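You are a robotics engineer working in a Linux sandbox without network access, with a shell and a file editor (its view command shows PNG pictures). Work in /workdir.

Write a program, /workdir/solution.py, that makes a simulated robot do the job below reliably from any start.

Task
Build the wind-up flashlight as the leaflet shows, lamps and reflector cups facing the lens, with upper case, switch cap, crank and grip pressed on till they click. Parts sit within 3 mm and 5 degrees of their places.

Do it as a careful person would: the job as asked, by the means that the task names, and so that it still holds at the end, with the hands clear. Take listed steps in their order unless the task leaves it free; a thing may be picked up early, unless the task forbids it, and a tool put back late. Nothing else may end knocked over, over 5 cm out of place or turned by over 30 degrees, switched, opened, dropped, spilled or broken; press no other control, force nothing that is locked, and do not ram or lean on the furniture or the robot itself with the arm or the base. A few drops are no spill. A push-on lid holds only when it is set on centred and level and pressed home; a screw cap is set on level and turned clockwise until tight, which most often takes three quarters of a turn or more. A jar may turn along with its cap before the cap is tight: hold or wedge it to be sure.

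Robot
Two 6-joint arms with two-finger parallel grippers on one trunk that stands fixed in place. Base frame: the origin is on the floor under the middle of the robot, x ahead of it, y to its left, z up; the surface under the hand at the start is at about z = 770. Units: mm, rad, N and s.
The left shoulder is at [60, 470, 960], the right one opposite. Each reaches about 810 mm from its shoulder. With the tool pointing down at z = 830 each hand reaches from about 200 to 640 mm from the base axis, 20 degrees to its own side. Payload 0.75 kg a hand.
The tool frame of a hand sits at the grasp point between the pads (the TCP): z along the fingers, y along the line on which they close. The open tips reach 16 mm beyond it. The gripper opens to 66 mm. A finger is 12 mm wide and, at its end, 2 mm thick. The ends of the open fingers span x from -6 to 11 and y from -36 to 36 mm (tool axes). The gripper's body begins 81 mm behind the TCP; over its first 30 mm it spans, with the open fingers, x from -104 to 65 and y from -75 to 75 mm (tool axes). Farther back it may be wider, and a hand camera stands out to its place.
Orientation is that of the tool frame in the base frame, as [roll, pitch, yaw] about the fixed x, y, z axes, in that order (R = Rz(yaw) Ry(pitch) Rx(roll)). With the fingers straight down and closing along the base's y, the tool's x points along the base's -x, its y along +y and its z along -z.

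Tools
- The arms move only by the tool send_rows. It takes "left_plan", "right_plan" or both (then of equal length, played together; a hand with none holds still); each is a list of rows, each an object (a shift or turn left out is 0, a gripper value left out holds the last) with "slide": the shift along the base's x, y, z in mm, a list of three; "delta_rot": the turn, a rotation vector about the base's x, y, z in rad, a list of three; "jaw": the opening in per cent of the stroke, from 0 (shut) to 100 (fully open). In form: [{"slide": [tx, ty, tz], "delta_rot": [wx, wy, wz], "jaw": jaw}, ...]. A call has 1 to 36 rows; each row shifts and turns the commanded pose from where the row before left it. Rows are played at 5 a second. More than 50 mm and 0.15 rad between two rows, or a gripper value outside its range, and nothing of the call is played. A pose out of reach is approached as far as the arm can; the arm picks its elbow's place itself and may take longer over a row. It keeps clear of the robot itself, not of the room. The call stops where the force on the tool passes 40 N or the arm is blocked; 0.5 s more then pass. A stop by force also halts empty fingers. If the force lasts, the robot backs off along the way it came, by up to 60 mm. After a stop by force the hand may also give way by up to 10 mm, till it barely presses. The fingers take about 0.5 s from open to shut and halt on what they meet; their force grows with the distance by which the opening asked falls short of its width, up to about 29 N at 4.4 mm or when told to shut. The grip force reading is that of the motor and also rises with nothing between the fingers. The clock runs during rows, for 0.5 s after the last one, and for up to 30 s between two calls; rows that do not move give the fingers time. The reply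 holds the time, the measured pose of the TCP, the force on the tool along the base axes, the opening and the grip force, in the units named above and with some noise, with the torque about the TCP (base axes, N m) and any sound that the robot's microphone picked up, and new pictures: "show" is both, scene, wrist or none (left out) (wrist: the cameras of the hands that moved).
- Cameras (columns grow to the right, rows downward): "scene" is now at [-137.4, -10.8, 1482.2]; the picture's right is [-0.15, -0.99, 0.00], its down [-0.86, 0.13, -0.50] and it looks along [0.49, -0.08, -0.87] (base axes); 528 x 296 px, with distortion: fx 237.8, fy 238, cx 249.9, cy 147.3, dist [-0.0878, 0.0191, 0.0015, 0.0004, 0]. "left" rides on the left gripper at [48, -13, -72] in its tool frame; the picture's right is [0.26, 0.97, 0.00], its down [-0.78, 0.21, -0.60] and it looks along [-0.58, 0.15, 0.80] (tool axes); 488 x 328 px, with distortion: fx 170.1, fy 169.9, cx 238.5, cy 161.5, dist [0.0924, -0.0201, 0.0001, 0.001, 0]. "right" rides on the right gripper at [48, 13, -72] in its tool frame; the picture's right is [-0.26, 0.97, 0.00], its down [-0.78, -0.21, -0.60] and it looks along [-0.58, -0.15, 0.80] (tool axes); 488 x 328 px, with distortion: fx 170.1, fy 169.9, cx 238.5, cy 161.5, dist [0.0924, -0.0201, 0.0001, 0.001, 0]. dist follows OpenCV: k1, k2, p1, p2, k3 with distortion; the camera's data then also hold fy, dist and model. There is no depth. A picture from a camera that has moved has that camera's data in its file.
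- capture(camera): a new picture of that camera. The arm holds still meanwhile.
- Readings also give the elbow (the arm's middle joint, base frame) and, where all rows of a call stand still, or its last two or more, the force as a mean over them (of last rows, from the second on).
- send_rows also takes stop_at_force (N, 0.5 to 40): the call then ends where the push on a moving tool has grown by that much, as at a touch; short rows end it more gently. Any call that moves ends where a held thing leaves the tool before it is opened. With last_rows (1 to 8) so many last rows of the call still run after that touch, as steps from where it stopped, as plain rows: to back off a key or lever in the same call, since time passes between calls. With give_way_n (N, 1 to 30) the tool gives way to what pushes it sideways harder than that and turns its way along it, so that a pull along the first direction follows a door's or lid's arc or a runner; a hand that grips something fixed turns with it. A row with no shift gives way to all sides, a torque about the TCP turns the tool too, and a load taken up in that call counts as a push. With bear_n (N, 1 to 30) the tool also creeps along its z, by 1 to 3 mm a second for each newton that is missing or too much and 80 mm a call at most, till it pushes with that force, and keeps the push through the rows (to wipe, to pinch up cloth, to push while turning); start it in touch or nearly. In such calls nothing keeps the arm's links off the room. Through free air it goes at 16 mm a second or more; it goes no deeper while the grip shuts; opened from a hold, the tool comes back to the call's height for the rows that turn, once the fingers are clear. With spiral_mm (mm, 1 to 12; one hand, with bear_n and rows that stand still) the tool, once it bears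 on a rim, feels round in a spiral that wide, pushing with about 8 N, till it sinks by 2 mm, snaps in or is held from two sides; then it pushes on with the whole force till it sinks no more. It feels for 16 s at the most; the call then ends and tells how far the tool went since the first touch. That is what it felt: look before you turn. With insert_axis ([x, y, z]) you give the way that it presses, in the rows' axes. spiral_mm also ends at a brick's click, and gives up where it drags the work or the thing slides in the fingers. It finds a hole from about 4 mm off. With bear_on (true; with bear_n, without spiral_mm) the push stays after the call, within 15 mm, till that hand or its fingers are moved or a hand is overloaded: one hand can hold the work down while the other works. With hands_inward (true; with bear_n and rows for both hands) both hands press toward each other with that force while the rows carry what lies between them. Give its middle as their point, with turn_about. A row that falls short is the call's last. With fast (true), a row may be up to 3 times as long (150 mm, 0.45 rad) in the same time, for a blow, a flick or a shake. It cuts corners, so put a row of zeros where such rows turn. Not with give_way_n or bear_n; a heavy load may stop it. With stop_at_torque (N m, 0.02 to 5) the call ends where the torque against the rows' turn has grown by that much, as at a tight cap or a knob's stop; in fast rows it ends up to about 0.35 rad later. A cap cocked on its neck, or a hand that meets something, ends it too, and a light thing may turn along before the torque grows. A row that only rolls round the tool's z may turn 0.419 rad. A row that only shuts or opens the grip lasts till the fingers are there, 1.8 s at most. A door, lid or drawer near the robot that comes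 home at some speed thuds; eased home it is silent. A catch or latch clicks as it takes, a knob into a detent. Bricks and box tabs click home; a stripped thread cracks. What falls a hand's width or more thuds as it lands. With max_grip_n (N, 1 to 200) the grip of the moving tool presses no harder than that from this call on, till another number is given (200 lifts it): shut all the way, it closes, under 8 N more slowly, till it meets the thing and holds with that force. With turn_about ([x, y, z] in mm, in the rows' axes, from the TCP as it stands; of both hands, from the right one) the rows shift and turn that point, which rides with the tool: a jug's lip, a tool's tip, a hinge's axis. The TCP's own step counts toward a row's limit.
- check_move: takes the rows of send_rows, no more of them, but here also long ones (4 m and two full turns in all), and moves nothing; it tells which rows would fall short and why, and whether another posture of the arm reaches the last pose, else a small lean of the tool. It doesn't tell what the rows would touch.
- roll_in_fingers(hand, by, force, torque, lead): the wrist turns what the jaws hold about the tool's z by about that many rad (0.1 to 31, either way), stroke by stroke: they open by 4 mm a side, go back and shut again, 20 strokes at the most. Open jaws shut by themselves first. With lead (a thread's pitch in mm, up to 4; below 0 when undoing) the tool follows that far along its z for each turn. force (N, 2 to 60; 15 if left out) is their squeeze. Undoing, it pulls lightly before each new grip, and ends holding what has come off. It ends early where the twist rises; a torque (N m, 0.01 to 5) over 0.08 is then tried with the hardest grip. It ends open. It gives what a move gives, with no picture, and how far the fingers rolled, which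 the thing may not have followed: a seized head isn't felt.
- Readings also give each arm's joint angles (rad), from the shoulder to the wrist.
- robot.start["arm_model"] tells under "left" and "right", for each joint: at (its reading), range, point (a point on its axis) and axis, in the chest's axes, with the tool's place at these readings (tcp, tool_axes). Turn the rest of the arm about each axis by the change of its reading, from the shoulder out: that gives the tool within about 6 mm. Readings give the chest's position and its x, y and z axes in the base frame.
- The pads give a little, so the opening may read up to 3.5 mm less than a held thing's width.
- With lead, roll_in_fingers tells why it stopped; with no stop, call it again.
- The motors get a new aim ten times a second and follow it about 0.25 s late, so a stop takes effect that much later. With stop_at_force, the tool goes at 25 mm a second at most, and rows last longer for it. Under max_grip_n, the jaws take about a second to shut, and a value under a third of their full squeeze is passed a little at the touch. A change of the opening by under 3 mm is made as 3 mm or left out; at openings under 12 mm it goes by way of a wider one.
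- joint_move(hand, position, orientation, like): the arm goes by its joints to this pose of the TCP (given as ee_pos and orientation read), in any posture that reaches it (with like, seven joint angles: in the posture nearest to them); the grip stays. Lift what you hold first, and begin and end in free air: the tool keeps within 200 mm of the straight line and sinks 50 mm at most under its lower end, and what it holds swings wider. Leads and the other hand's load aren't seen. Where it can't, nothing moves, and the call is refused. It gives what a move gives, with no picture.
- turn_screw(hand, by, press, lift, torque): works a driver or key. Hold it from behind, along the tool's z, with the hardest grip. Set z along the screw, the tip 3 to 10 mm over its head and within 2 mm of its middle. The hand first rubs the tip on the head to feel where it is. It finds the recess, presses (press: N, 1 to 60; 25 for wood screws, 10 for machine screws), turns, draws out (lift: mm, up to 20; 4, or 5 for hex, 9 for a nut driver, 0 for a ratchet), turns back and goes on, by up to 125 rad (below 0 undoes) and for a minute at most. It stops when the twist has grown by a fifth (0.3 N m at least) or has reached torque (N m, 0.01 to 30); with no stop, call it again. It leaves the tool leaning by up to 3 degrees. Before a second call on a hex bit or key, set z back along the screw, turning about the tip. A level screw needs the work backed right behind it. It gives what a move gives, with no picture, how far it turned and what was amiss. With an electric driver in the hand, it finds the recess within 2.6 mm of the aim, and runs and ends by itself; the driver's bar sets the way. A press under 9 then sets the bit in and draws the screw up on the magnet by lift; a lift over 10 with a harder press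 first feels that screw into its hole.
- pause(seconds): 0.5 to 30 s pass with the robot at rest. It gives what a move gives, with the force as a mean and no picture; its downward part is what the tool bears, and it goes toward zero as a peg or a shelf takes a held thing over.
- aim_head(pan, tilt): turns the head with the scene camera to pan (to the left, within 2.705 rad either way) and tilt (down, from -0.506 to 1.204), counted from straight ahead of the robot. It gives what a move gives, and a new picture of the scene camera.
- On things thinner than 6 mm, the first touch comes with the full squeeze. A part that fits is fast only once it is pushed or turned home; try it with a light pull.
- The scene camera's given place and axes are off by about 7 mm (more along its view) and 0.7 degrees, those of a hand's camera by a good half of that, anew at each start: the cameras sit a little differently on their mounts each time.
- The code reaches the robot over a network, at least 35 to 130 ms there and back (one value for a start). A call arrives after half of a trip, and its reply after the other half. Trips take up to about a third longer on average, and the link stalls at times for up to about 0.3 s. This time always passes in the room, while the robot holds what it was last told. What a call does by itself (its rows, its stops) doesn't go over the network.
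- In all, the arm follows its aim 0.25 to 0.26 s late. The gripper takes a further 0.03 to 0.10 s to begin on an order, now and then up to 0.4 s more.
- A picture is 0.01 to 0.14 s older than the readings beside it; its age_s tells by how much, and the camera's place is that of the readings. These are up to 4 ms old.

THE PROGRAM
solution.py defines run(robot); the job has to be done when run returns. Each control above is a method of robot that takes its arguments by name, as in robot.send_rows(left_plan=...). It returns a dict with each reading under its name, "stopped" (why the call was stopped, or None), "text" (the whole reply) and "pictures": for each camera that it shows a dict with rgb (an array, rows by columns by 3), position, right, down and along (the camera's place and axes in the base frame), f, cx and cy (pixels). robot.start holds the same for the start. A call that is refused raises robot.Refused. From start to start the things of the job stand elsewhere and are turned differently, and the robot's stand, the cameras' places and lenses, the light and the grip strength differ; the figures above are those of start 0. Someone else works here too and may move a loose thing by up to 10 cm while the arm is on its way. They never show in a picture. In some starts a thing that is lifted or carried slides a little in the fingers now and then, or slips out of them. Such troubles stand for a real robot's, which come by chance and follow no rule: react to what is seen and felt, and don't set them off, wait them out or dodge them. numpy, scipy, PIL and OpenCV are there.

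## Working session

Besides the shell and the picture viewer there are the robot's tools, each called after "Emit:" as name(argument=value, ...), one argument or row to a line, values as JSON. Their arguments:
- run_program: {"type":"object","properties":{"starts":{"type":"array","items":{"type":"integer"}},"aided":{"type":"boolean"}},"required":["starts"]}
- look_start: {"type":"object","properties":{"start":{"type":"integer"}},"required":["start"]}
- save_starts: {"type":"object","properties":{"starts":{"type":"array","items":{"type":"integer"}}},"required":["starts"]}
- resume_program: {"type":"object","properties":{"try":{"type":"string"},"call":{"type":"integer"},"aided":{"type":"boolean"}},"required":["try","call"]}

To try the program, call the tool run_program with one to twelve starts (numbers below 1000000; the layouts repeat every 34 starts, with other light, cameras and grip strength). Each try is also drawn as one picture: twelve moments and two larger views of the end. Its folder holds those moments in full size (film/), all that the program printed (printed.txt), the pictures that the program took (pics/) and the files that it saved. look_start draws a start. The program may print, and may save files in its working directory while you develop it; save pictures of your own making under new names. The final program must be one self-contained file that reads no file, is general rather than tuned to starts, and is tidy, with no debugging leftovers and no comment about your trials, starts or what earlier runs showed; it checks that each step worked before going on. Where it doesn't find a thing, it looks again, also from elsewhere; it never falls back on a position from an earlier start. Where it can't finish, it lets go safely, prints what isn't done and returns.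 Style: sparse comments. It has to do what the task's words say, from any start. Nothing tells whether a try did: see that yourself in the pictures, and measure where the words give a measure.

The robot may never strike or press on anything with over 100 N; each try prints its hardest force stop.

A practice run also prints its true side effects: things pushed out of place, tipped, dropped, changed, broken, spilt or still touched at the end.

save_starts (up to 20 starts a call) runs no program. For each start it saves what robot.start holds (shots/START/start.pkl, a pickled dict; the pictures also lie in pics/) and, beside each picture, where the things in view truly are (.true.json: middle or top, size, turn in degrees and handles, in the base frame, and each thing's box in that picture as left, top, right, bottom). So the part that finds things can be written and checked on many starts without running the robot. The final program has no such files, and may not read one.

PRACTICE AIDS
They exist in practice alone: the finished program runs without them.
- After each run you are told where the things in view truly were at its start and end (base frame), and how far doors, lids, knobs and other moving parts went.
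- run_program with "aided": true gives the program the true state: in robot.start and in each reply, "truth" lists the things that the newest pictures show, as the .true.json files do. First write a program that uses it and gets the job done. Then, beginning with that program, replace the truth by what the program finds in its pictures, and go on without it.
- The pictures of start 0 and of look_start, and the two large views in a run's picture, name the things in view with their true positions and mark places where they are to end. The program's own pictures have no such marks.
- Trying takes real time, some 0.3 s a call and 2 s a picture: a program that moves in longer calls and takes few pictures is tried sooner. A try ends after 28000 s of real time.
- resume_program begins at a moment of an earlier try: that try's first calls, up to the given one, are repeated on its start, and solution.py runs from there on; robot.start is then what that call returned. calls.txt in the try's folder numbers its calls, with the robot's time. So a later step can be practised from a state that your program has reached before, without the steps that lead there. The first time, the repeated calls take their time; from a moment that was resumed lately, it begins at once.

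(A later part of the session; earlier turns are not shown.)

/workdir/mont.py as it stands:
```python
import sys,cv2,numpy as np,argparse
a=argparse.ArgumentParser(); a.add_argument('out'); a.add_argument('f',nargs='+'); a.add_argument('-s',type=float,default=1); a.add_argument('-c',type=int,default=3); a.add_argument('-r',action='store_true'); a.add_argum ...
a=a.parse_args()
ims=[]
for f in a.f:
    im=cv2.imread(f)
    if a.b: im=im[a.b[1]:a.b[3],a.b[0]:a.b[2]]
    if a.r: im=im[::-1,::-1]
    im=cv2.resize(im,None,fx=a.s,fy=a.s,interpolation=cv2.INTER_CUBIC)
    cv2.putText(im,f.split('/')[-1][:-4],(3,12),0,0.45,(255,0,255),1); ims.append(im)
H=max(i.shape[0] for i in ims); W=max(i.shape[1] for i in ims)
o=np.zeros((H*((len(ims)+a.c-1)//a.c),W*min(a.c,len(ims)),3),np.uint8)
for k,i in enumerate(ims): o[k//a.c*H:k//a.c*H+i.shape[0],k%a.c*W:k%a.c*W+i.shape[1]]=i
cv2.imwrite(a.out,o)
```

View /workdir/v/a.png

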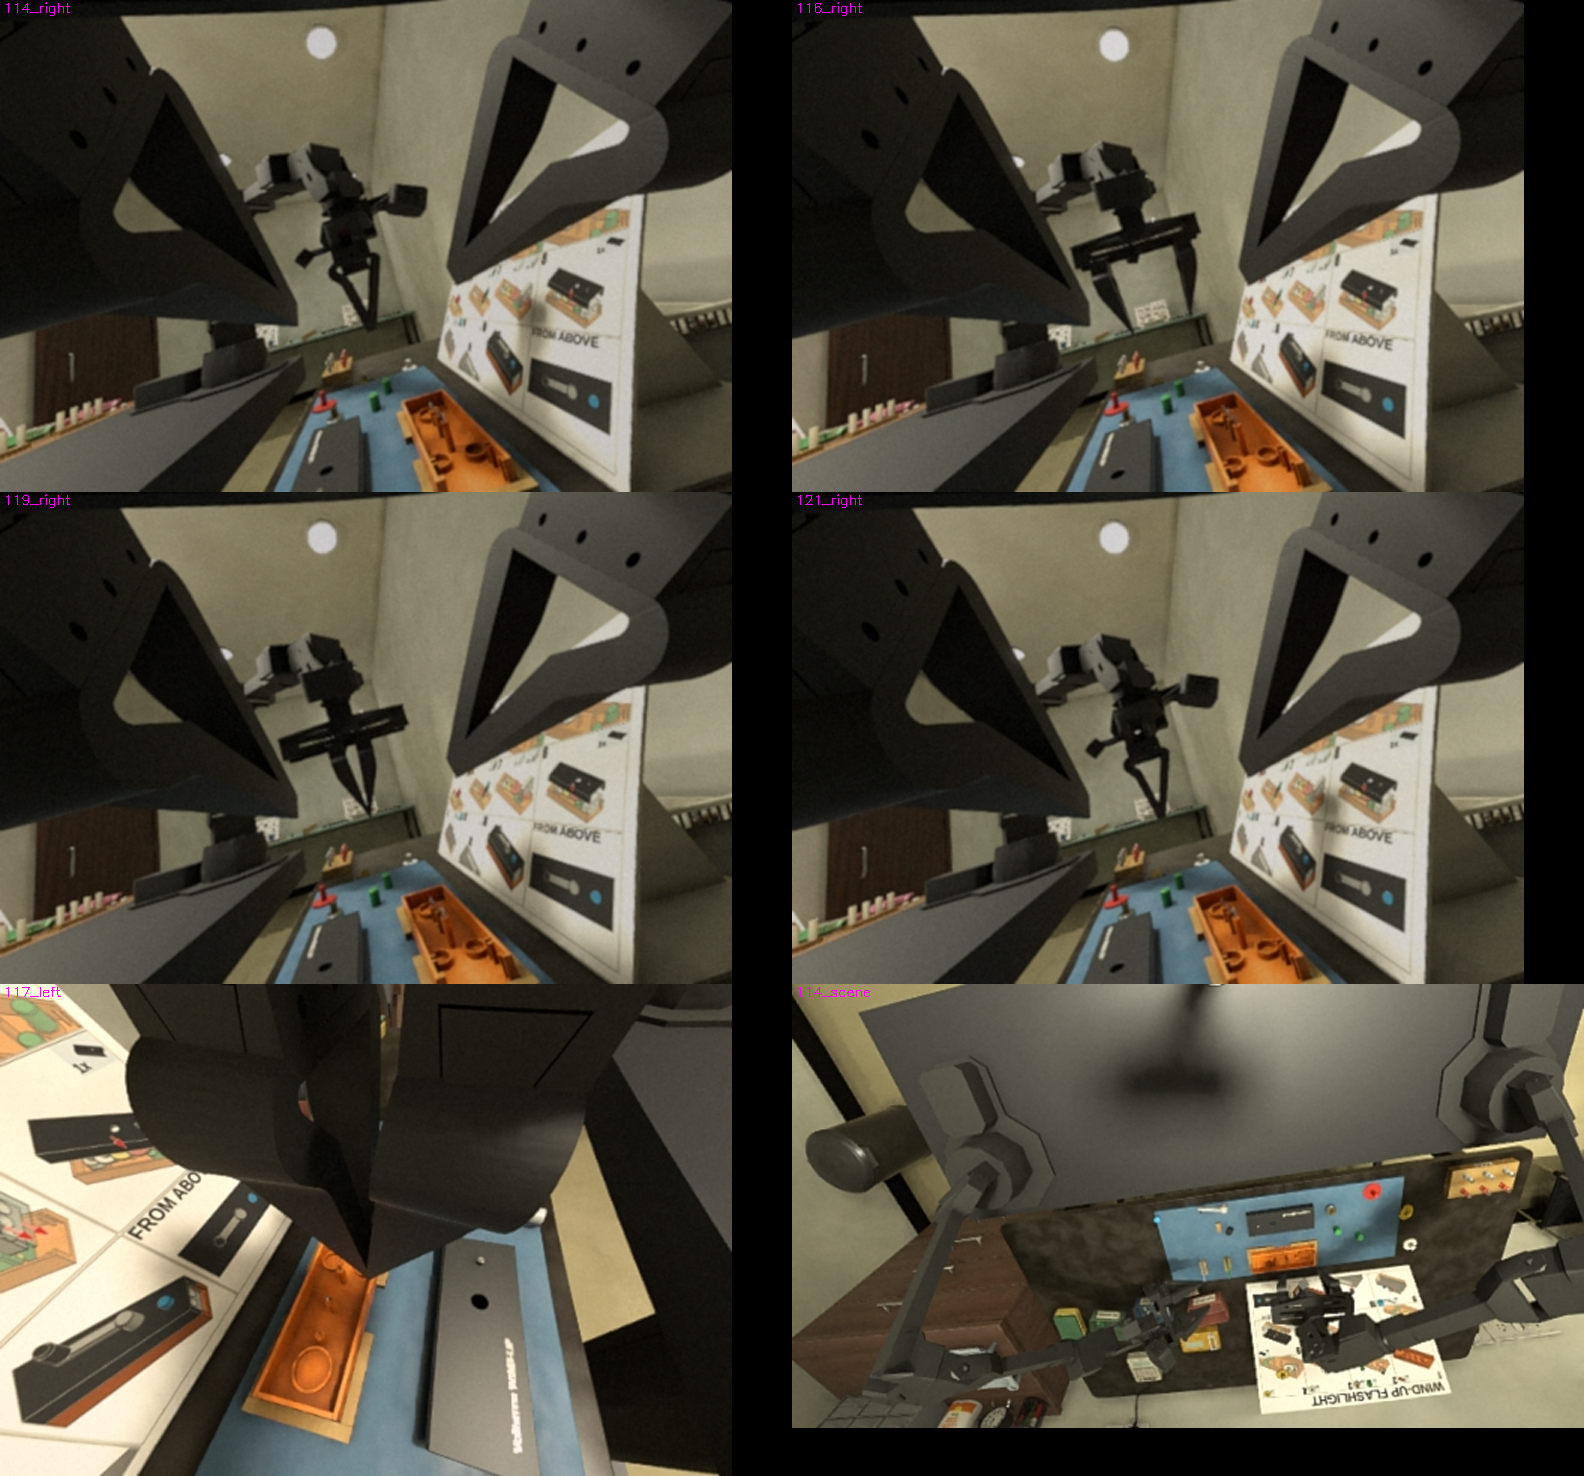

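View /workdir/runs/005_start0/film.png

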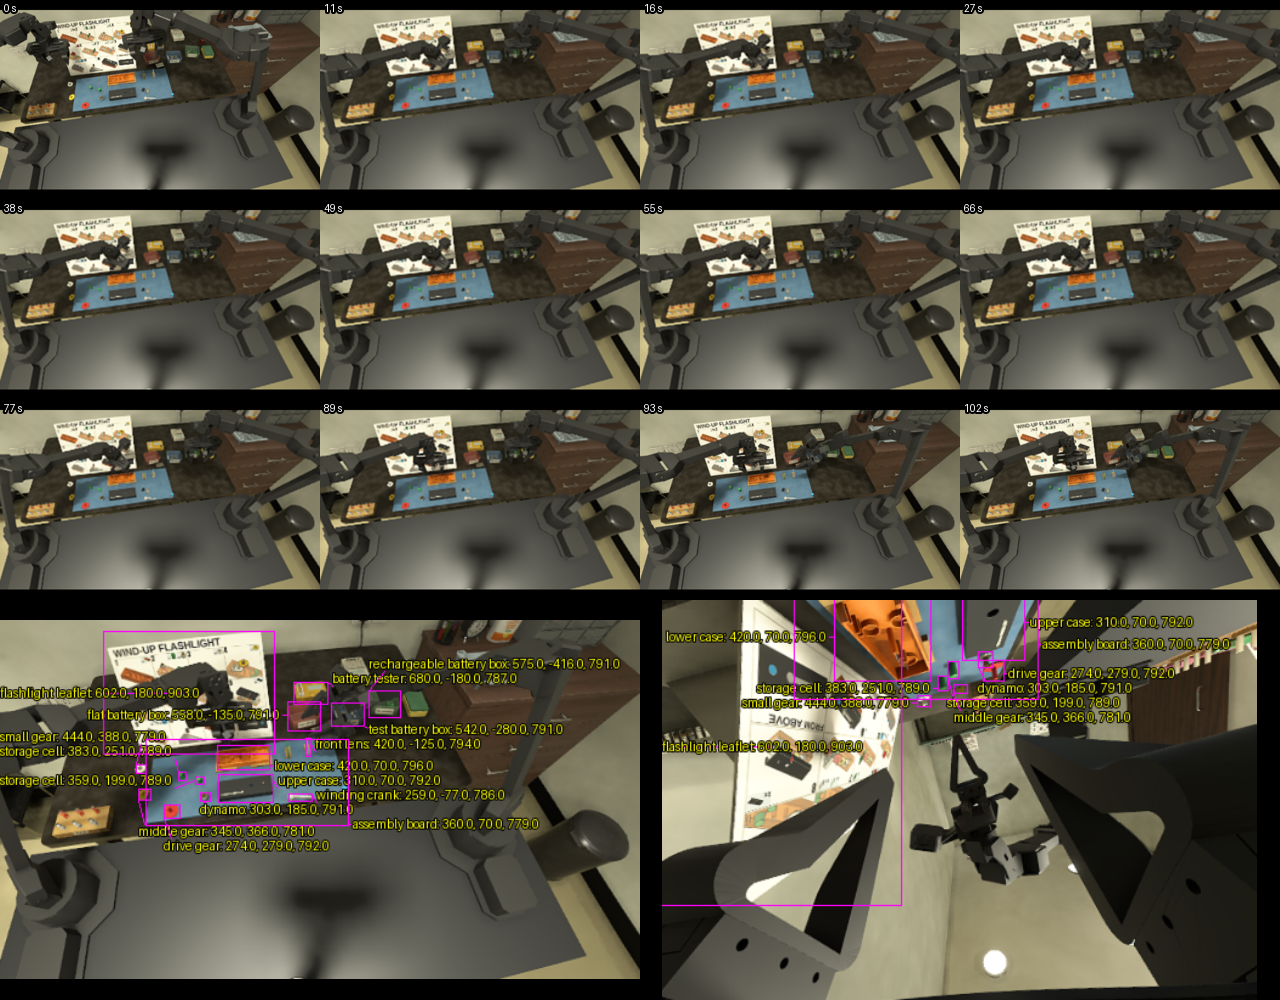

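```bash
cd /workdir; python3 - <<'E'
import pickle,numpy as np,glob,json
np.set_printoptions(suppress=True,linewidth=200,precision=2)
from scipy.spatial.transform import Rotation as Rot
for s in [0,1,2,3,7,12,29,34,68]:
    d=pickle.load(open(f'shots/{s}/start.pkl','rb'))
    o=[]
    for h in('left','right'):
        m=d['arm_model'][h]; P=np.array(m['point'])
        c=d['pictures'][h]; R=Rot.from_euler('xyz',d[h+'_orientation']).as_matrix()
        o+=[P[1],round(np.linalg.norm(P[3]-P[1]),1),round(np.linalg.norm(P[5]-P[3]),1),round(np.linalg.norm(P[5]-m['tcp']),1),R.T@(c['position']-d[h+'_ee_pos']),R.T@c['along'],c['f'],c['cx'],c['cy'],c['rgb'].shape]
    print(s,d['chest position'],*o); c=d['pictures']['scene'];print('   ',c['position'],c['f'],c['rgb'].shape,c['dist'],d['pictures']['left']['dist'],d['left_ee_pos'],d['right_ee_pos'],d['head pan, tilt'])
names=set()
for s in range(34):
    o={}
    for c in ['scene','right','left']:
        for t in json.load(open(f'shots/{s}/pics/000_{c}.true.json'))['things']:
            if 'leaflet' in t['name'] or 'box' in t['name'] or 'stand' in t['name'] or 'board' in t['name'] and 'lamp' not in t['name']: o[t['name'][:14]]=[int(x) for x in t['centre'][:2]]
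    print(s,o)
E
python3 mont.py v/a.png $(for s in 1 2 3 4 6 7 8 9 11 12 21 29; do echo shots/$s/pics/000_scene.png; done) -c 3
```

```text
0 [0.1, 0.2, 959.9] [ 60. 470.   0.] 305.9 300.0 199.7 [ 48.05 -13.55 -72.35] [-0.58  0.15  0.8 ] 170.1 238.5 161.5 (328, 488, 3) [  60. -470.    0.] 305.8 300.0 199.7 [ 47.81  13.29 -72.45] [-0.58 -0.15  0.8 ] 170.1 238.5 161.5 (328, 488, 3)
    [-137.4  -10.8 1482.2] 237.8 (296, 528, 3) [-0.09  0.02  0.    0.    0.  ] [ 0.09 -0.02  0.    0.    0.  ] [351.0, 304.8, 1035.3] [281.4, -61.5, 1066.3] [-0.154, 1.051]
1 [0.1, -0.1, 960.0] [ 60. 470.   0.] 305.9 300.0 199.7 [ 49.3  -12.85 -72.53] [-0.58  0.15  0.8 ] 170.1 238.5 161.5 (328, 488, 3) [  60. -470.    0.] 305.8 300.1 199.8 [ 48.4   12.54 -72.47] [-0.58 -0.15  0.8 ] 170.1 238.5 161.5 (328, 488, 3)
    [-129.2   19.6 1493.2] 268.9 (296, 528, 3) [-0.09  0.02  0.    0.    0.  ] [ 0.09 -0.02  0.    0.    0.  ] [399.7, 226.9, 1025.8] [284.1, -51.9, 1072.1] [0.246, 0.906]
2 [-0.1, -0.0, 960.0] [ 60. 470.   0.] 305.9 300.0 199.7 [ 48.25 -12.25 -72.73] [-0.58  0.15  0.8 ] 170.1 238.5 161.5 (328, 488, 3) [  60. -470.    0.] 305.9 300.0 199.7 [ 48.36  12.42 -72.35] [-0.58 -0.15  0.8 ] 170.1 238.5 161.5 (328, 488, 3)
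    [-117.5    6.1 1507.9] 207.6 (296, 528, 3) [-0.09  0.02  0.    0.    0.  ] [ 0.09 -0.02  0.    0.    0.  ] [399.7, 288.4, 1047.1] [337.2, -101.0, 989.0] [0.068, 0.733]
3 [0.2, 0.0, 960.1] [ 60. 470.   0.] 305.8 300.0 199.7 [ 47.77 -13.05 -72.45] [-0.58  0.15  0.8 ] 170.1 238.5 161.5 (328, 488, 3) [  60. -470.    0.] 305.9 300.0 199.7 [ 48.26  13.09 -72.55] [-0.58 -0.15  0.8 ] 170.1 238.5 161.5 (328, 488, 3)
    [-135.1   31.7 1491.1] 214.3 (296, 528, 3) [-0.09  0.02  0.    0.    0.  ] [ 0.09 -0.02  0.    0.    0.  ] [339.7, 242.7, 1077.0] [274.7, -88.4, 1072.7] [0.415, 0.932]
7 [-0.1, 0.0, 959.9] [ 60. 470.   0.] 305.9 300.0 199.7 [ 48.6  -13.51 -72.36] [-0.58  0.15  0.8 ] 170.1 238.5 161.5 (328, 488, 3) [  60. -470.    0.] 305.8 300.0 199.8 [ 48.1   12.81 -72.25] [-0.58 -0.15  0.8 ] 170.1 238.5 161.5 (328, 488, 3)
    [-119.6  -20.3 1508. ] 252.2 (296, 528, 3) [-0.09  0.02  0.    0.    0.  ] [ 0.09 -0.02  0.    0.    0.  ] [355.6, 220.0, 1038.5] [347.0, -690.0, 979.8] [-0.229, 0.731]
12 [0.1, 0.2, 960.0] [ 60. 470.   0.] 305.9 300.0 199.7 [ 48.97 -12.89 -72.34] [-0.58  0.15  0.8 ] 170.1 238.5 161.5 (328, 488, 3) [  60. -470.    0.] 305.8 300.0 199.7 [ 48.1   12.56 -72.23] [-0.58 -0.15  0.8 ] 170.1 238.5 161.5 (328, 488, 3)
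    [-117.    -0.3 1508.5] 243.3 (296, 528, 3) [-0.09  0.02  0.    0.    0.  ] [ 0.09 -0.02  0.    0.    0.  ] [348.1, 54.0, 988.5] [307.9, -172.9, 1080.6] [-0.003, 0.726]
29 [0.1, -0.0, 959.9] [ 60. 470.   0.] 305.9 300.0 199.7 [ 48.4  -13.52 -72.27] [-0.58  0.15  0.8 ] 170.1 238.5 161.5 (328, 488, 3) [  60. -470.    0.] 305.9 300.0 199.7 [ 48.09  13.21 -72.24] [-0.58 -0.15  0.8 ] 170.1 238.5 161.5 (328, 488, 3)
    [-128.     3.5 1491.7] 209.7 (296, 528, 3) [-0.09  0.02  0.    0.    0.  ] [ 0.09 -0.02  0.    0.    0.  ] [340.4, 242.8, 1030.1] [331.7, -118.3, 989.6] [0.044, 0.925]
34 [0.1, -0.0, 960.0] [ 60. 470.   0.] 305.9 300.1 199.7 [ 49.38 -12.61 -72.4 ] [-0.58  0.15  0.8 ] 170.1 238.5 161.5 (328, 488, 3) [  60. -470.    0.] 305.8 300.1 199.7 [ 48.12  12.49 -72.15] [-0.58 -0.15  0.8 ] 170.1 238.5 161.5 (328, 488, 3)
    [-150.6   31.7 1477. ] 211.8 (296, 528, 3) [-0.09  0.02  0.    0.    0.  ] [ 0.09 -0.02  0.    0.    0.  ] [337.9, 246.0, 1065.3] [343.1, -79.5, 988.8] [0.511, 1.127]
68 [-0.0, 0.2, 959.8] [ 60. 470.   0.] 305.8 300.1 199.7 [ 48.85 -13.05 -72.73] [-0.58  0.15  0.8 ] 170.1 238.5 161.5 (328, 488, 3) [  60. -470.    0.] 305.8 300.0 199.7 [ 47.96  12.44 -72.02] [-0.58 -0.15  0.8 ] 170.1 238.5 161.5 (328, 488, 3)
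    [-136.8   17.7 1484.3] 240.8 (296, 528, 3) [-0.09  0.02  0.    0.    0.  ] [ 0.09 -0.02  0.    0.    0.  ] [381.8, 273.1, 1083.4] [343.8, -75.1, 989.2] [0.246, 1.023]
0 {'flashlight lea': [602, 180]}
1 {'assembly board': [410, 20]}
2 {'assembly board': [460, 20]}
3 {'assembly board': [410, 70]}
4 {'assembly board': [360, 20], 'flashlight lea': [615, 120]}
5 {'assembly board': [360, -30], 'flat battery b': [558, -235]}
6 {'assembly board': [410, -80]}
7 {'assembly board': [510, 20], 'battery stand': [430, 475]}
8 {'assembly board': [510, 20]}
9 {}
10 {'assembly board': [460, -30]}
11 {'assembly board': [410, -30]}
12 {'assembly board': [510, -80]}
13 {'assembly board': [410, 70]}
14 {'assembly board': [460, -30]}
15 {'assembly board': [460, 70]}
16 {'assembly board': [410, -30], 'flashlight lea': [659, 59]}
17 {'assembly board': [410, 70], 'flat battery b': [608, -135]}
18 {'assembly board': [410, -30], 'flashlight lea': [665, 70]}
19 {'assembly board': [410, 70], 'flat battery b': [608, -135]}
20 {'assembly board': [410, -80], 'flat battery b': [608, -285]}
21 {'assembly board': [360, -80], 'test battery b': [542, -430]}
22 {'assembly board': [410, -30]}
23 {'assembly board': [360, 20], 'flashlight lea': [625, 107]}
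24 {'assembly board': [360, 20], 'flat battery b': [558, -185]}
25 {'assembly board': [410, -80]}
26 {'assembly board': [360, -30]}
27 {'assembly board': [360, -30], 'flashlight lea': [626, 87]}
28 {'assembly board': [460, -30]}
29 {'assembly board': [510, 70]}
30 {'assembly board': [360, 70], 'flat battery b': [558, -135]}
31 {'assembly board': [360, 70], 'flat battery b': [558, -135]}
32 {'assembly board': [460, -30]}
33 {'assembly board': [360, 70]}
```

View /workdir/v/a.png

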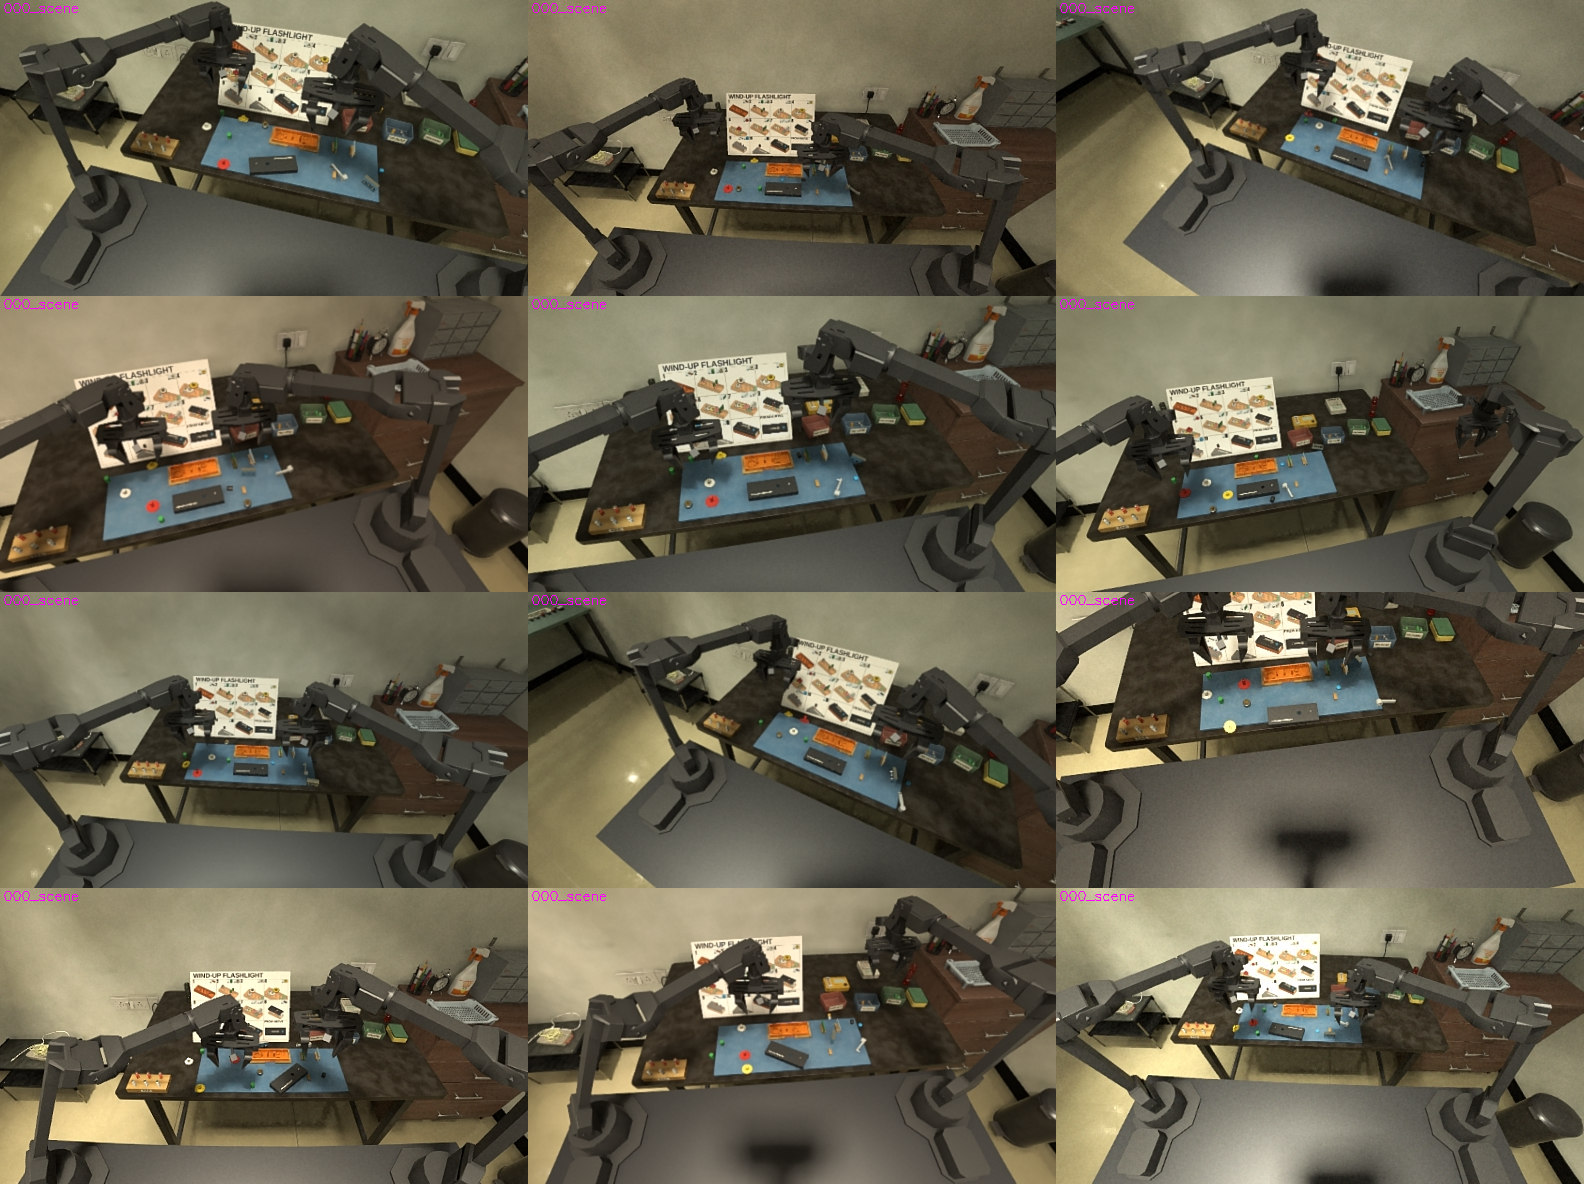

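```bash
cd /workdir
cat > lib0.py <<'E'
import numpy as np, pickle, time
from scipy.spatial.transform import Rotation as Rot
np.set_printoptions(suppress=True,linewidth=200,precision=2)
DOWN=np.diag([-1.,1,-1])
def Rz(a): c,s=np.cos(a),np.sin(a); return np.array([[c,-s,0],[s,c,0],[0,0,1]])
def Ry(a): c,s=np.cos(a),np.sin(a); return np.array([[c,0,s],[0,1,0],[-s,0,c]])
def Rx(a): c,s=np.cos(a),np.sin(a); return np.array([[1,0,0],[0,c,-s],[0,s,c]])
def rv(w): return Rot.from_rotvec(w).as_matrix()
def lg(R): return Rot.from_matrix(R).as_rotvec()
D=np.pi/180
L1,L2,L3,OFF=305.87,300.,199.7,0.1974
SG={'left':-1,'right':1}
LO=np.array([-3.05,-1.81,0.035,-3.05,-1.83,-3.05]);HI=np.array([3.05,1.22,3.10,3.05,2.19,3.05])
J6=[0,1,3,4,5,6]
def fk(h,q):
    s=SG[h]; a=q[1]+OFF; b=q[1]+q[2]; A=Rz(s*q[0])
    w=np.array([60,-470*s,960.])+A@np.array([L1*np.sin(a)+L2*np.sin(b),0,L1*np.cos(a)+L2*np.cos(b)])
    R=A@Ry(b)@Rz(s*q[3])@Ry(q[4])@Rz(s*q[5])
    return w+L3*R[:,2],R
def ik(h,p,R):
    s=SG[h]; w=p-L3*R[:,2]-[60,-470*s,960.]
    az=np.arctan2(w[1],w[0]); r=np.hypot(w[0],w[1]); d=np.hypot(r,w[2])
    if d>L1+L2-1: return None
    a=np.arctan2(r,w[2])-np.arccos((L1*L1+d*d-L2*L2)/(2*L1*d))
    b=np.arctan2(r-L1*np.sin(a),w[2]-L1*np.cos(a))
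    M=(Rz(az)@Ry(b)).T@R
    return np.array([s*az,a-OFF,b-a+OFF,s*np.arctan2(M[1,2],M[0,2]),np.arccos(M[2,2]),s*np.arctan2(M[2,1],-M[2,0])])
def pose(r,h): return np.array(r[h+'_ee_pos']),Rot.from_euler('xyz',r[h+'_orientation']).as_matrix()
def tool(yaw,lean=0,az=0):
    return rv(np.array([np.sin(az),-np.cos(az),0])*lean)@Rz(yaw)@DOWN
def reach(h,p,R):
    return np.linalg.norm(p-L3*R[:,2]-[60,-470*SG[h],960.])
class Bot:
    def __init__(s,robot):
        s.robot=robot; s.r=robot.start; s.log=[]
        s.cmd={h:pose(s.r,h) for h in SG}
    def rows(s,h,poses):
        p0,R0=s.cmd[h]; out=[]
        for p,R in poses:
            out.append(dict(slide=(p-p0).tolist(),delta_rot=lg(R@R0.T).tolist())); p0,R0=p,R
        s.cmd[h]=(p0,R0); return out
    def go(s,h,p,R,show='none',jaw=None,tag='',still=0,**kw):
        p=np.array(p,float); q1=ik(h,p,R); p0,R0=s.cmd[h]; q0=ik(h,p0,R0)
        assert q1 is not None and (q1>LO).all() and (q1<HI).all(),(p,q1)
        n=1
        while True:
            P=[(p0,R0)]+[(p0+(p-p0)*t,fk(h,q0+(q1-q0)*t)[1]) for t in np.arange(1,n+1)/n]
            if all(np.linalg.norm(a[0]-b[0])<45 and np.linalg.norm(lg(a[1]@b[1].T))<0.14 for a,b in zip(P,P[1:])): break
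            n+=1
        rows=s.rows(h,P[1:])+[{}]*still
        if jaw is not None: rows[0]['jaw']=jaw
        while rows:
            r=s.robot.send_rows(**{h+'_plan':rows[:36]},show=show if len(rows)<=36 else 'none',**kw); rows=rows[36:]
        s.r=r; s.log.append(dict(tag=tag,h=h,p=p,R=R,r=r))
        if r['stopped']: print('STOP',tag,r['stopped'])
        return r
    def cap(s,cam,tag=''):
        r=s.robot.capture(camera=cam); r={**s.r,**r}; s.log.append(dict(tag=tag,h=cam,r=r)); return r
    def save(s): pickle.dump(s.log,open('log.pkl','wb'))
def lean_for(h,p,yaw,minlean=0):
    az=np.arctan2(p[1]+470*SG[h],p[0]-60)
    for l in np.arange(minlean,55,3)*D:
        R=tool(yaw,l,az); q=ik(h,np.array(p,float),R)
        if reach(h,np.array(p),R)<585 and q is not None and (q>LO+.05).all() and (q<HI-.05).all(): return R
E
python3 - <<'E'
from lib0 import *
for s in (0,1,7):
  d=pickle.load(open(f'shots/{s}/start.pkl','rb'))
  for h in SG:
    m=d['arm_model'][h]; q=np.array(m['at'])[J6]; p,R=fk(h,q)
    print(p-m['tcp'],lg(R@np.array(m['tool_axes']))*1000,(ik(h,p,R)-q))
E
cat > solution.py <<'E'
import sys; sys.path.insert(0,'/workdir')
from lib0 import *
def run(robot):
    b=Bot(robot)
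    T=robot.start['truth']
    b.go('right',[300,-350,1000],DOWN)
    def orbit(h,name,c,top,yaws,back=12,hz=28):
        for yaw in yaws:
            p=np.array([c[0]+back*np.cos(yaw*D),c[1]+back*np.sin(yaw*D),top+hz])
            R=lean_for(h,p,yaw*D)
            if R is None: continue
            b.go(h,p+[0,0,35],R); b.go(h,p,R,'wrist',tag=name,still=1); b.go(h,p+[0,0,35],R)
    t0=time.time()
    for t in T:
        n=t['name']; c=t['centre']
        if n in('dynamo','small gear','middle gear','drive gear') or n=='storage cell' and c[0]<370:
            b.go('left',[c[0],c[1],900],DOWN); orbit('left',n,c,t['foot_top_z'][1],(-130,-40,50))
    b.go('left',[400,120,900],DOWN)
    for y in (120,70,15):
        orbit('left','lower case',(420,y),806,(-120,-90,-45,0,45,90))
    orbit('left','upper case',(310,70),804,(-90,-45,0,45,90),back=25,hz=50)
    b.go('left',[300,350,1000],DOWN)
    b.go('right',[400,-100,900],DOWN)
    orbit('right','lower case',(420,20),806,(-60,0,45,90,130))
    for t in T:
        n=t['name']; c=t['centre']
        if n in('lamp board','front lens','triple reflector','switch cap','winding crank','crank grip'):
            b.go('right',[c[0],c[1],900],DOWN); orbit('right',n,c,t['foot_top_z'][1]+(15 if c[0]>450 else 0),(-90,-10,40,90,170) if c[0]<450 else (-30,20,70))
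    print(time.time()-t0)
    b.save()
E
```

```text
[  0.33  -0.17 960.02] [-0.13  0.76 -0.58] [ 0. -0.  0.  0.  0. -0.]
[  0.16   0.28 959.77] [-0.03  0.79  0.69] [ 0.  0. -0. -0.  0.  0.]
[  0.26  -0.29 959.87] [-0.04  0.77 -0.79] [ 0.  0. -0. -0.  0.  0.]
[  0.14   0.3  959.82] [-0.07  0.8   0.78] [ 0. -0.  0.  0. -0.  0.]
[  0.3   -0.33 959.96] [-0.02  0.74 -0.78] [ 0. -0.  0. -0. -0.  0.]
[  0.2   -0.32 959.95] [-0.02  0.87  0.9 ] [ 0. -0.  0.  0. -0.  0.]
```

Emit:
run_program(
  starts=[0],
  aided=true,
)

```text
start 0: the program ran to its end; ended at 352 s after 228 calls; force stops 0; side effects: none; picture: runs/006_start0/film.png
truly, at the start (base frame, mm): dynamo middle [303.0, 185.0, 791.0], turned 111.0 degrees; storage cell middle [359.0, 199.0, 789.0], turned 135.0 degrees; storage cell middle [383.0, 251.0, 789.0], turned -106.0 degrees; small gear middle [444.0, 388.0, 779.0], turned -43.0 degrees; middle gear middle [345.0, 366.0, 781.0], turned 5.0 degrees; drive gear middle [274.0, 279.0, 792.0], turned -115.0 degrees; lamp board middle [420.0, -65.0, 794.0], turned -90.0 degrees; triple reflector middle [496.0, -178.0, 776.0], turned 14.0 degrees; front lens middle [420.0, -125.0, 794.0], turned -90.0 degrees; upper case middle [310.0, 70.0, 792.0], turned -90.0 degrees; switch cap middle [267.0, -205.0, 783.0], turned -155.0 degrees; winding crank middle [259.0, -77.0, 786.0], turned 79.0 degrees; crank grip middle [323.0, -48.0, 786.0], turned 54.0 degrees; dead battery middle [298.0, 480.0, 798.0], turned 147.0 degrees; new white battery middle [262.0, 480.0, 798.0], turned 147.0 degrees; flashlight leaflet middle [602.0, 180.0, 903.0], turned -91.0 degrees
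truly, at the end (base frame, mm): dynamo middle [303.0, 185.0, 791.0], turned 111.0 degrees; storage cell middle [359.0, 199.0, 789.0], turned 135.0 degrees; storage cell middle [383.0, 251.0, 789.0], turned -106.0 degrees; small gear middle [444.0, 388.0, 779.0], turned -43.0 degrees; middle gear middle [345.0, 366.0, 781.0], turned 5.0 degrees; drive gear middle [274.0, 279.0, 792.0], turned -115.0 degrees; triple reflector middle [496.0, -178.0, 776.0], turned 14.0 degrees; upper case middle [310.0, 70.0, 792.0], turned -90.0 degrees; switch cap middle [267.0, -205.0, 783.0], turned -155.0 degrees; winding crank middle [259.0, -77.0, 786.0], turned 79.0 degrees; crank grip middle [323.0, -48.0, 786.0], turned 54.0 degrees; assembly board middle [360.0, 70.0, 779.0], turned -90.0 degrees; lower case middle [420.0, 70.0, 796.0], turned -90.0 degrees; dead battery middle [298.0, 480.0, 798.0], turned 147.0 degrees; new white battery middle [262.0, 480.0, 798.0], turned 147.0 degrees; dead battery middle [298.0, 525.0, 798.0], turned 147.0 degrees
truly, parts that move: test key slides from 0 (shut) to 2 (open) mm: -0 at the start, -0 to -0 on the way, -0 at the end
269.2532274723053
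```

```bash
cd /workdir; cat > crops.py <<'E'
import sys,cv2
from lib0 import *
def proj(c,X):
    P=(np.atleast_2d(X)-c['position'])@np.array([c['right'],c['down'],c['along']]).T
    x,y=P[:,0]/P[:,2],P[:,1]/P[:,2]; k=c['dist']; r2=x*x+y*y; g=1+k[0]*r2+k[1]*r2*r2
    return np.c_[c['f']*(x*g+2*k[2]*x*y+k[3]*(r2+2*x*x))+c['cx'],c['fy']*(y*g+k[2]*(r2+2*y*y)+2*k[3]*x*y)+c['cy']]
def sheet(ims,cols,out):
    H=max(i.shape[0] for i in ims); W=max(i.shape[1] for i in ims)
    o=np.zeros((H*((len(ims)+cols-1)//cols),W*min(cols,len(ims)),3),np.uint8)
    for k,i in enumerate(ims): o[k//cols*H:k//cols*H+i.shape[0],k%cols*W:k%cols*W+i.shape[1]]=i
    cv2.imwrite(out,o[...,::-1])
if __name__=='__main__':
    L=pickle.load(open(sys.argv[1]+'/log.pkl','rb')); w=int(sys.argv[2]); s=float(sys.argv[3]); cols=int(sys.argv[4]); ims=[]
    for i,e in enumerate(L):
        if e['tag'] in sys.argv[5:] and e['r'].get('pictures'):
            c=e['r']['pictures'][e['h']]
            B=[t['box'] for t in e['r']['truth'] if t['name']==e['tag'] and 'box' in t]
            B.sort(key=lambda b:abs(b[0]+b[2]-476)+abs(b[1]+b[3]-280))
            if not B: B=[[238,140,238,140]]
            u=((B[0][0]+B[0][2])/2,(B[0][1]+B[0][3])/2)
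            im=cv2.getRectSubPix(c['rgb'],(w,w),(round(u[0])+.5,round(u[1])+.5))[::-1,::-1]
            im=cv2.resize(im,None,fx=s,fy=s,interpolation=cv2.INTER_CUBIC); cv2.putText(im,str(i),(3,14),0,0.5,(255,0,255),1); ims.append(im)
    sheet(ims,cols,'v/a.png')
E
python3 crops.py runs/006_start0 80 3.2 6 dynamo "storage cell" "small gear" "middle gear" "drive gear" "switch cap" "crank grip"; cp v/a.png v/b.png; python3 crops.py runs/006_start0 120 2.6 5 "lamp board" "front lens" "triple reflector" "winding crank"
```

```text
(no output)
```

View /workdir/v/b.png

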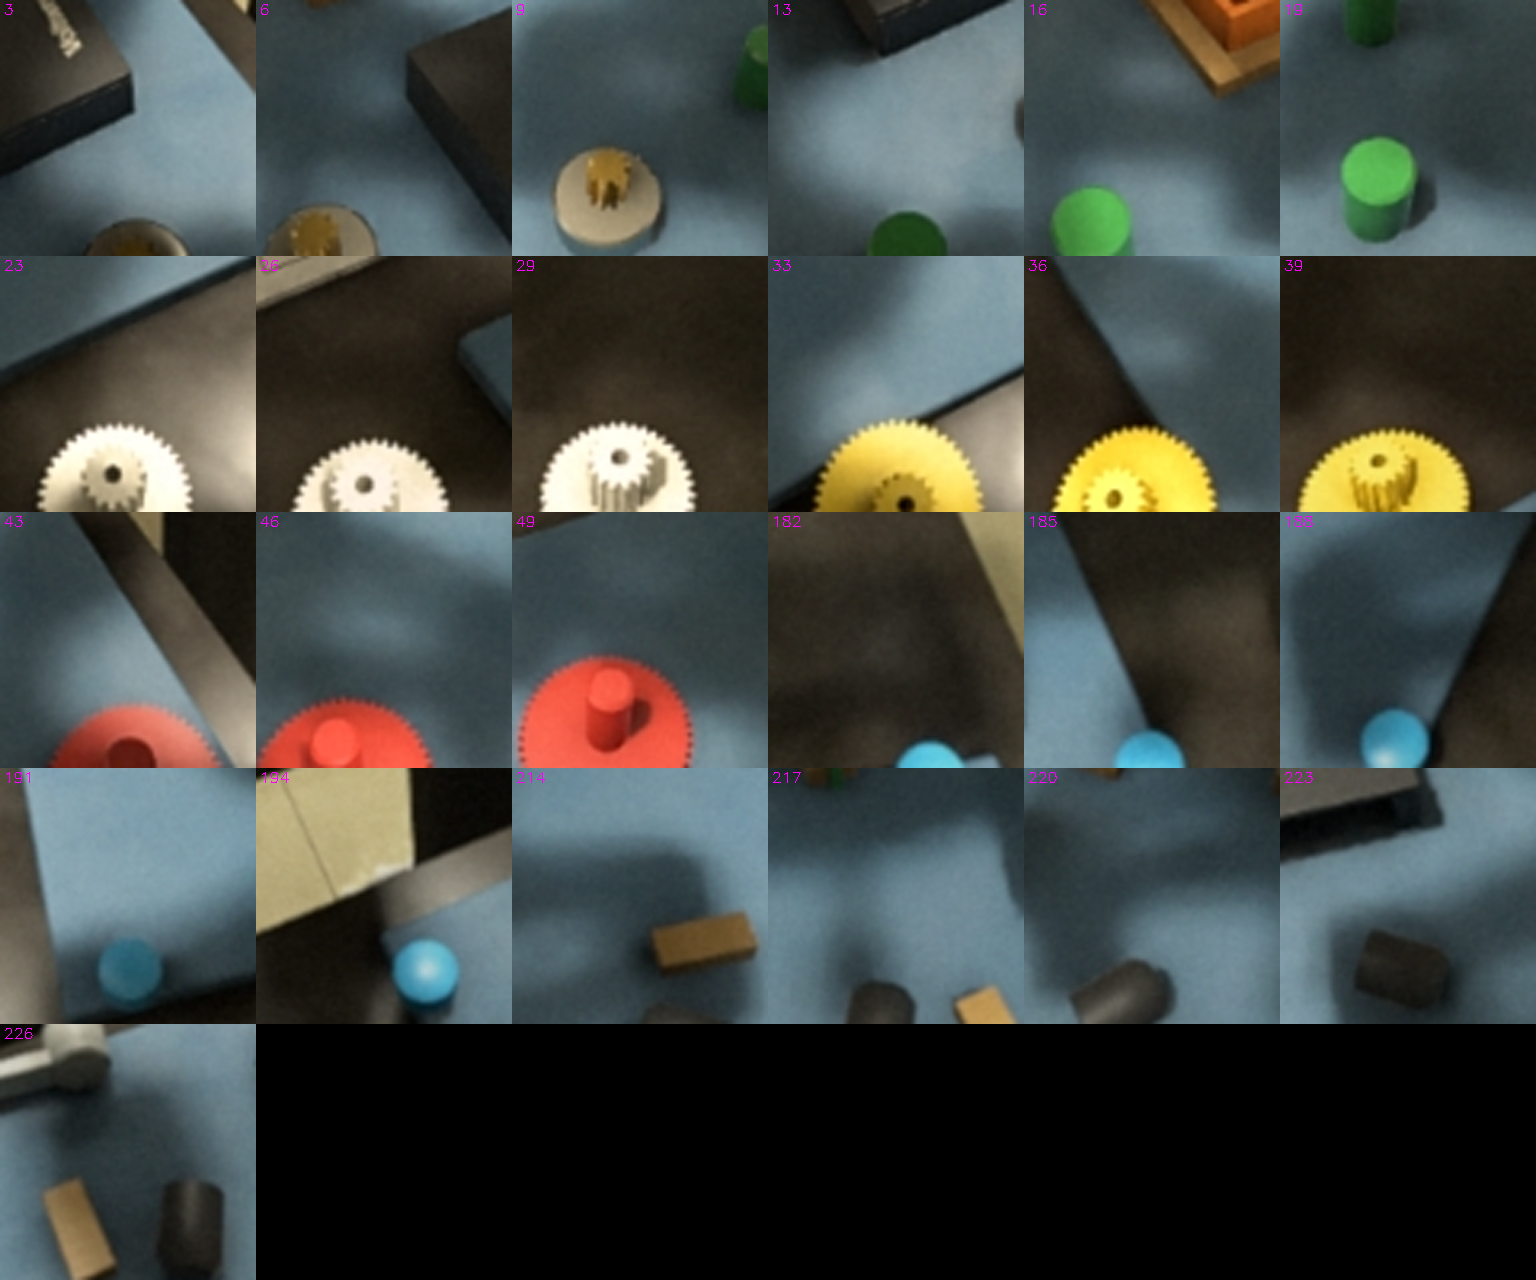

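View /workdir/v/a.png

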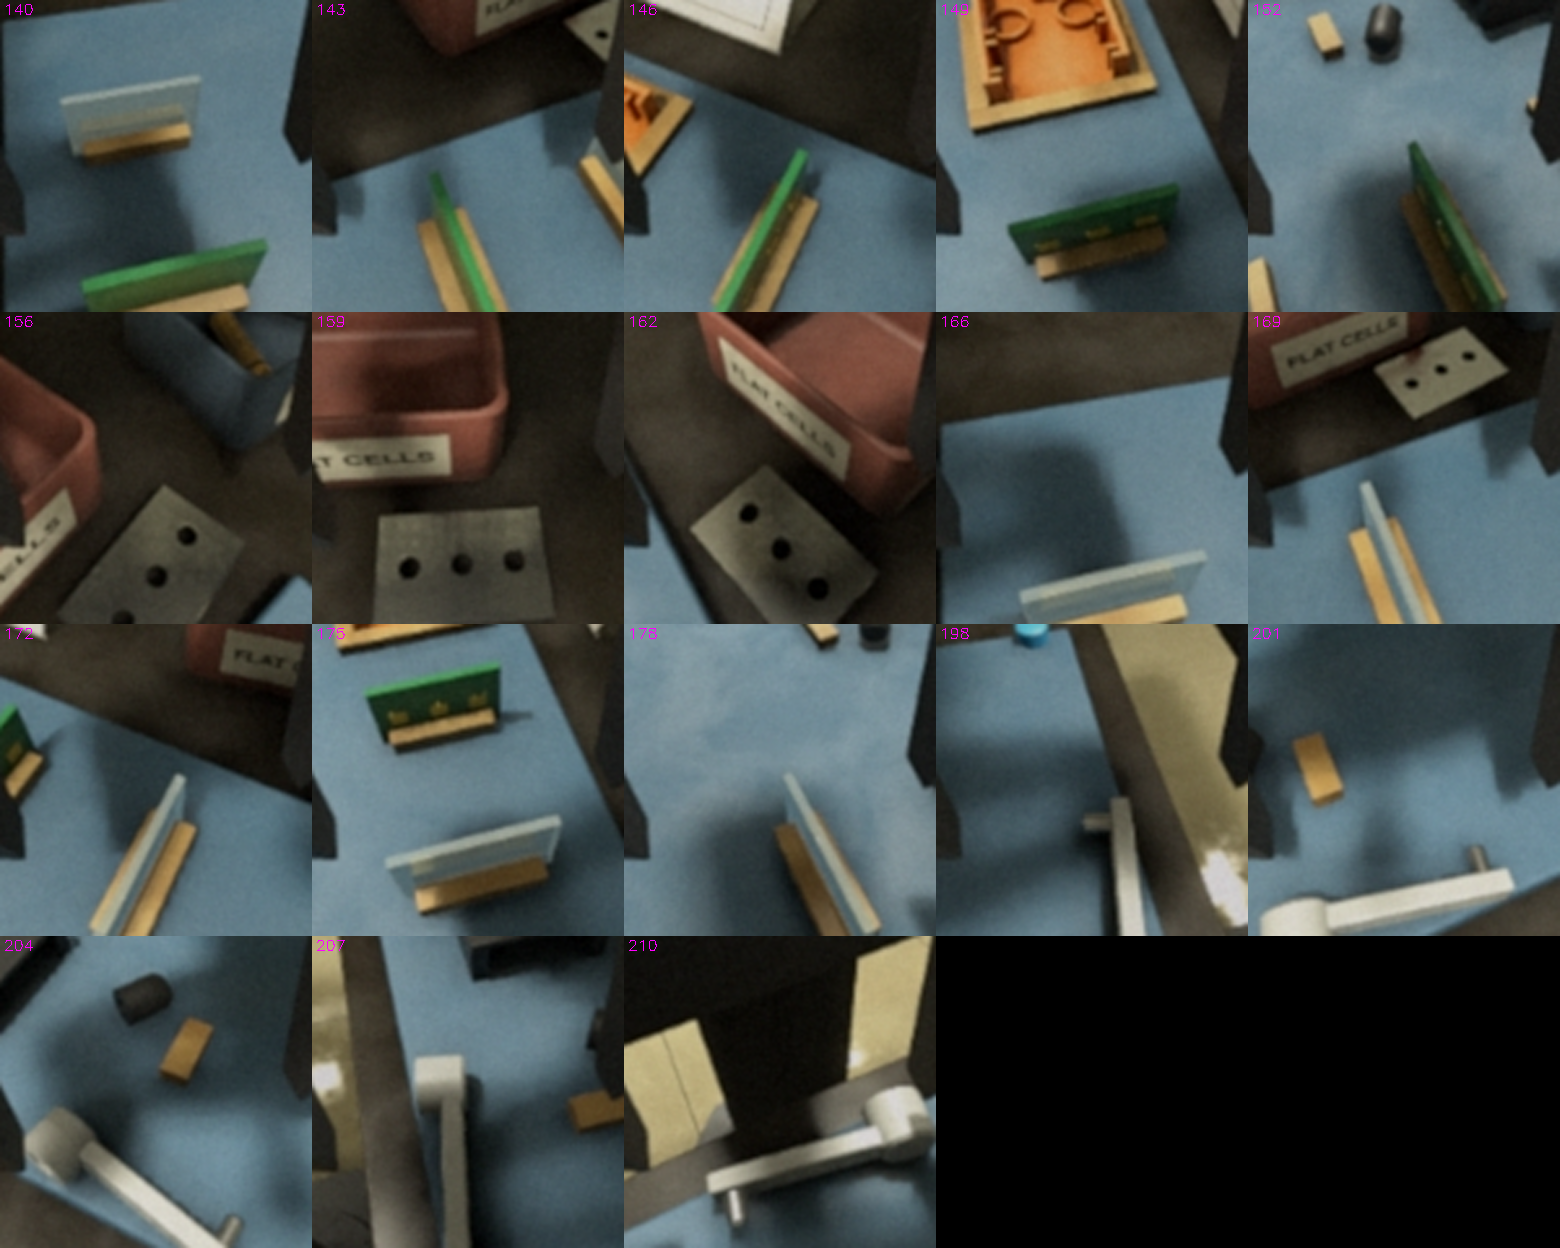

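```bash
cd /workdir; python3 - <<'E'
from crops import *
L=pickle.load(open('runs/006_start0/log.pkl','rb'))
print(L[3]['r']['truth'][:2]); print(L[3]['r']['text'][-600:])
ims=[]
for i,e in enumerate(L):
    if e['tag'] in('lower case','upper case') and e['r'].get('pictures'):
        im=e['r']['pictures'][e['h']]['rgb'][0:200,90:400][::-1,::-1].copy(); cv2.putText(im,str(i),(3,14),0,0.5,(255,0,255),1); ims.append(im)
sheet(ims,5,'v/a.png')
E
```

```text
[{'name': 'dynamo', 'centre': [303.0, 185.0, 791.0], 'size': [24.0, 24.0, 24.0], 'yaw': 111.0, 'tilt': 0, 'foot_top_z': [779.0, 803.0]}, {'name': 'storage cell', 'centre': [359.0, 199.0, 789.0], 'size': [15.0, 15.0, 21.0], 'yaw': 135.0, 'tilt': 0, 'foot_top_z': [779.0, 800.0]}]
rce: 0.0
left_joint angles: [0.883, 0.304, 0.0, 1.967, 0.019, 0.88, -1.391]
left_elbow: [152.9, 356.9, 1228.2]
right_ee_pos: [299.3, -347.2, 1004.3]
right_orientation: [3.136, -0.007, -3.14]
right_contact_force: [3.0, 1.3, 1.1]
right_moment: [-0.05, 0.06, 0.01]
right_width: 65.9
right_grasp_force: 0.1
right_joint angles: [0.468, -0.274, 0.0, 2.049, 0.009, 1.37, 0.464]
right_elbow: [39.1, -481.2, 1265.0]
left joints allow a turn about the tool's z of: [1.571, -4.363]
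chest position: [0.1, 0.2, 959.9]
chest axes: [[1.0, 0.0, 0.0], [0.0, 1.0, 0.0], [0.0, 0.0, 1.0]]
head pan, tilt: [-0.154, 1.051]
```

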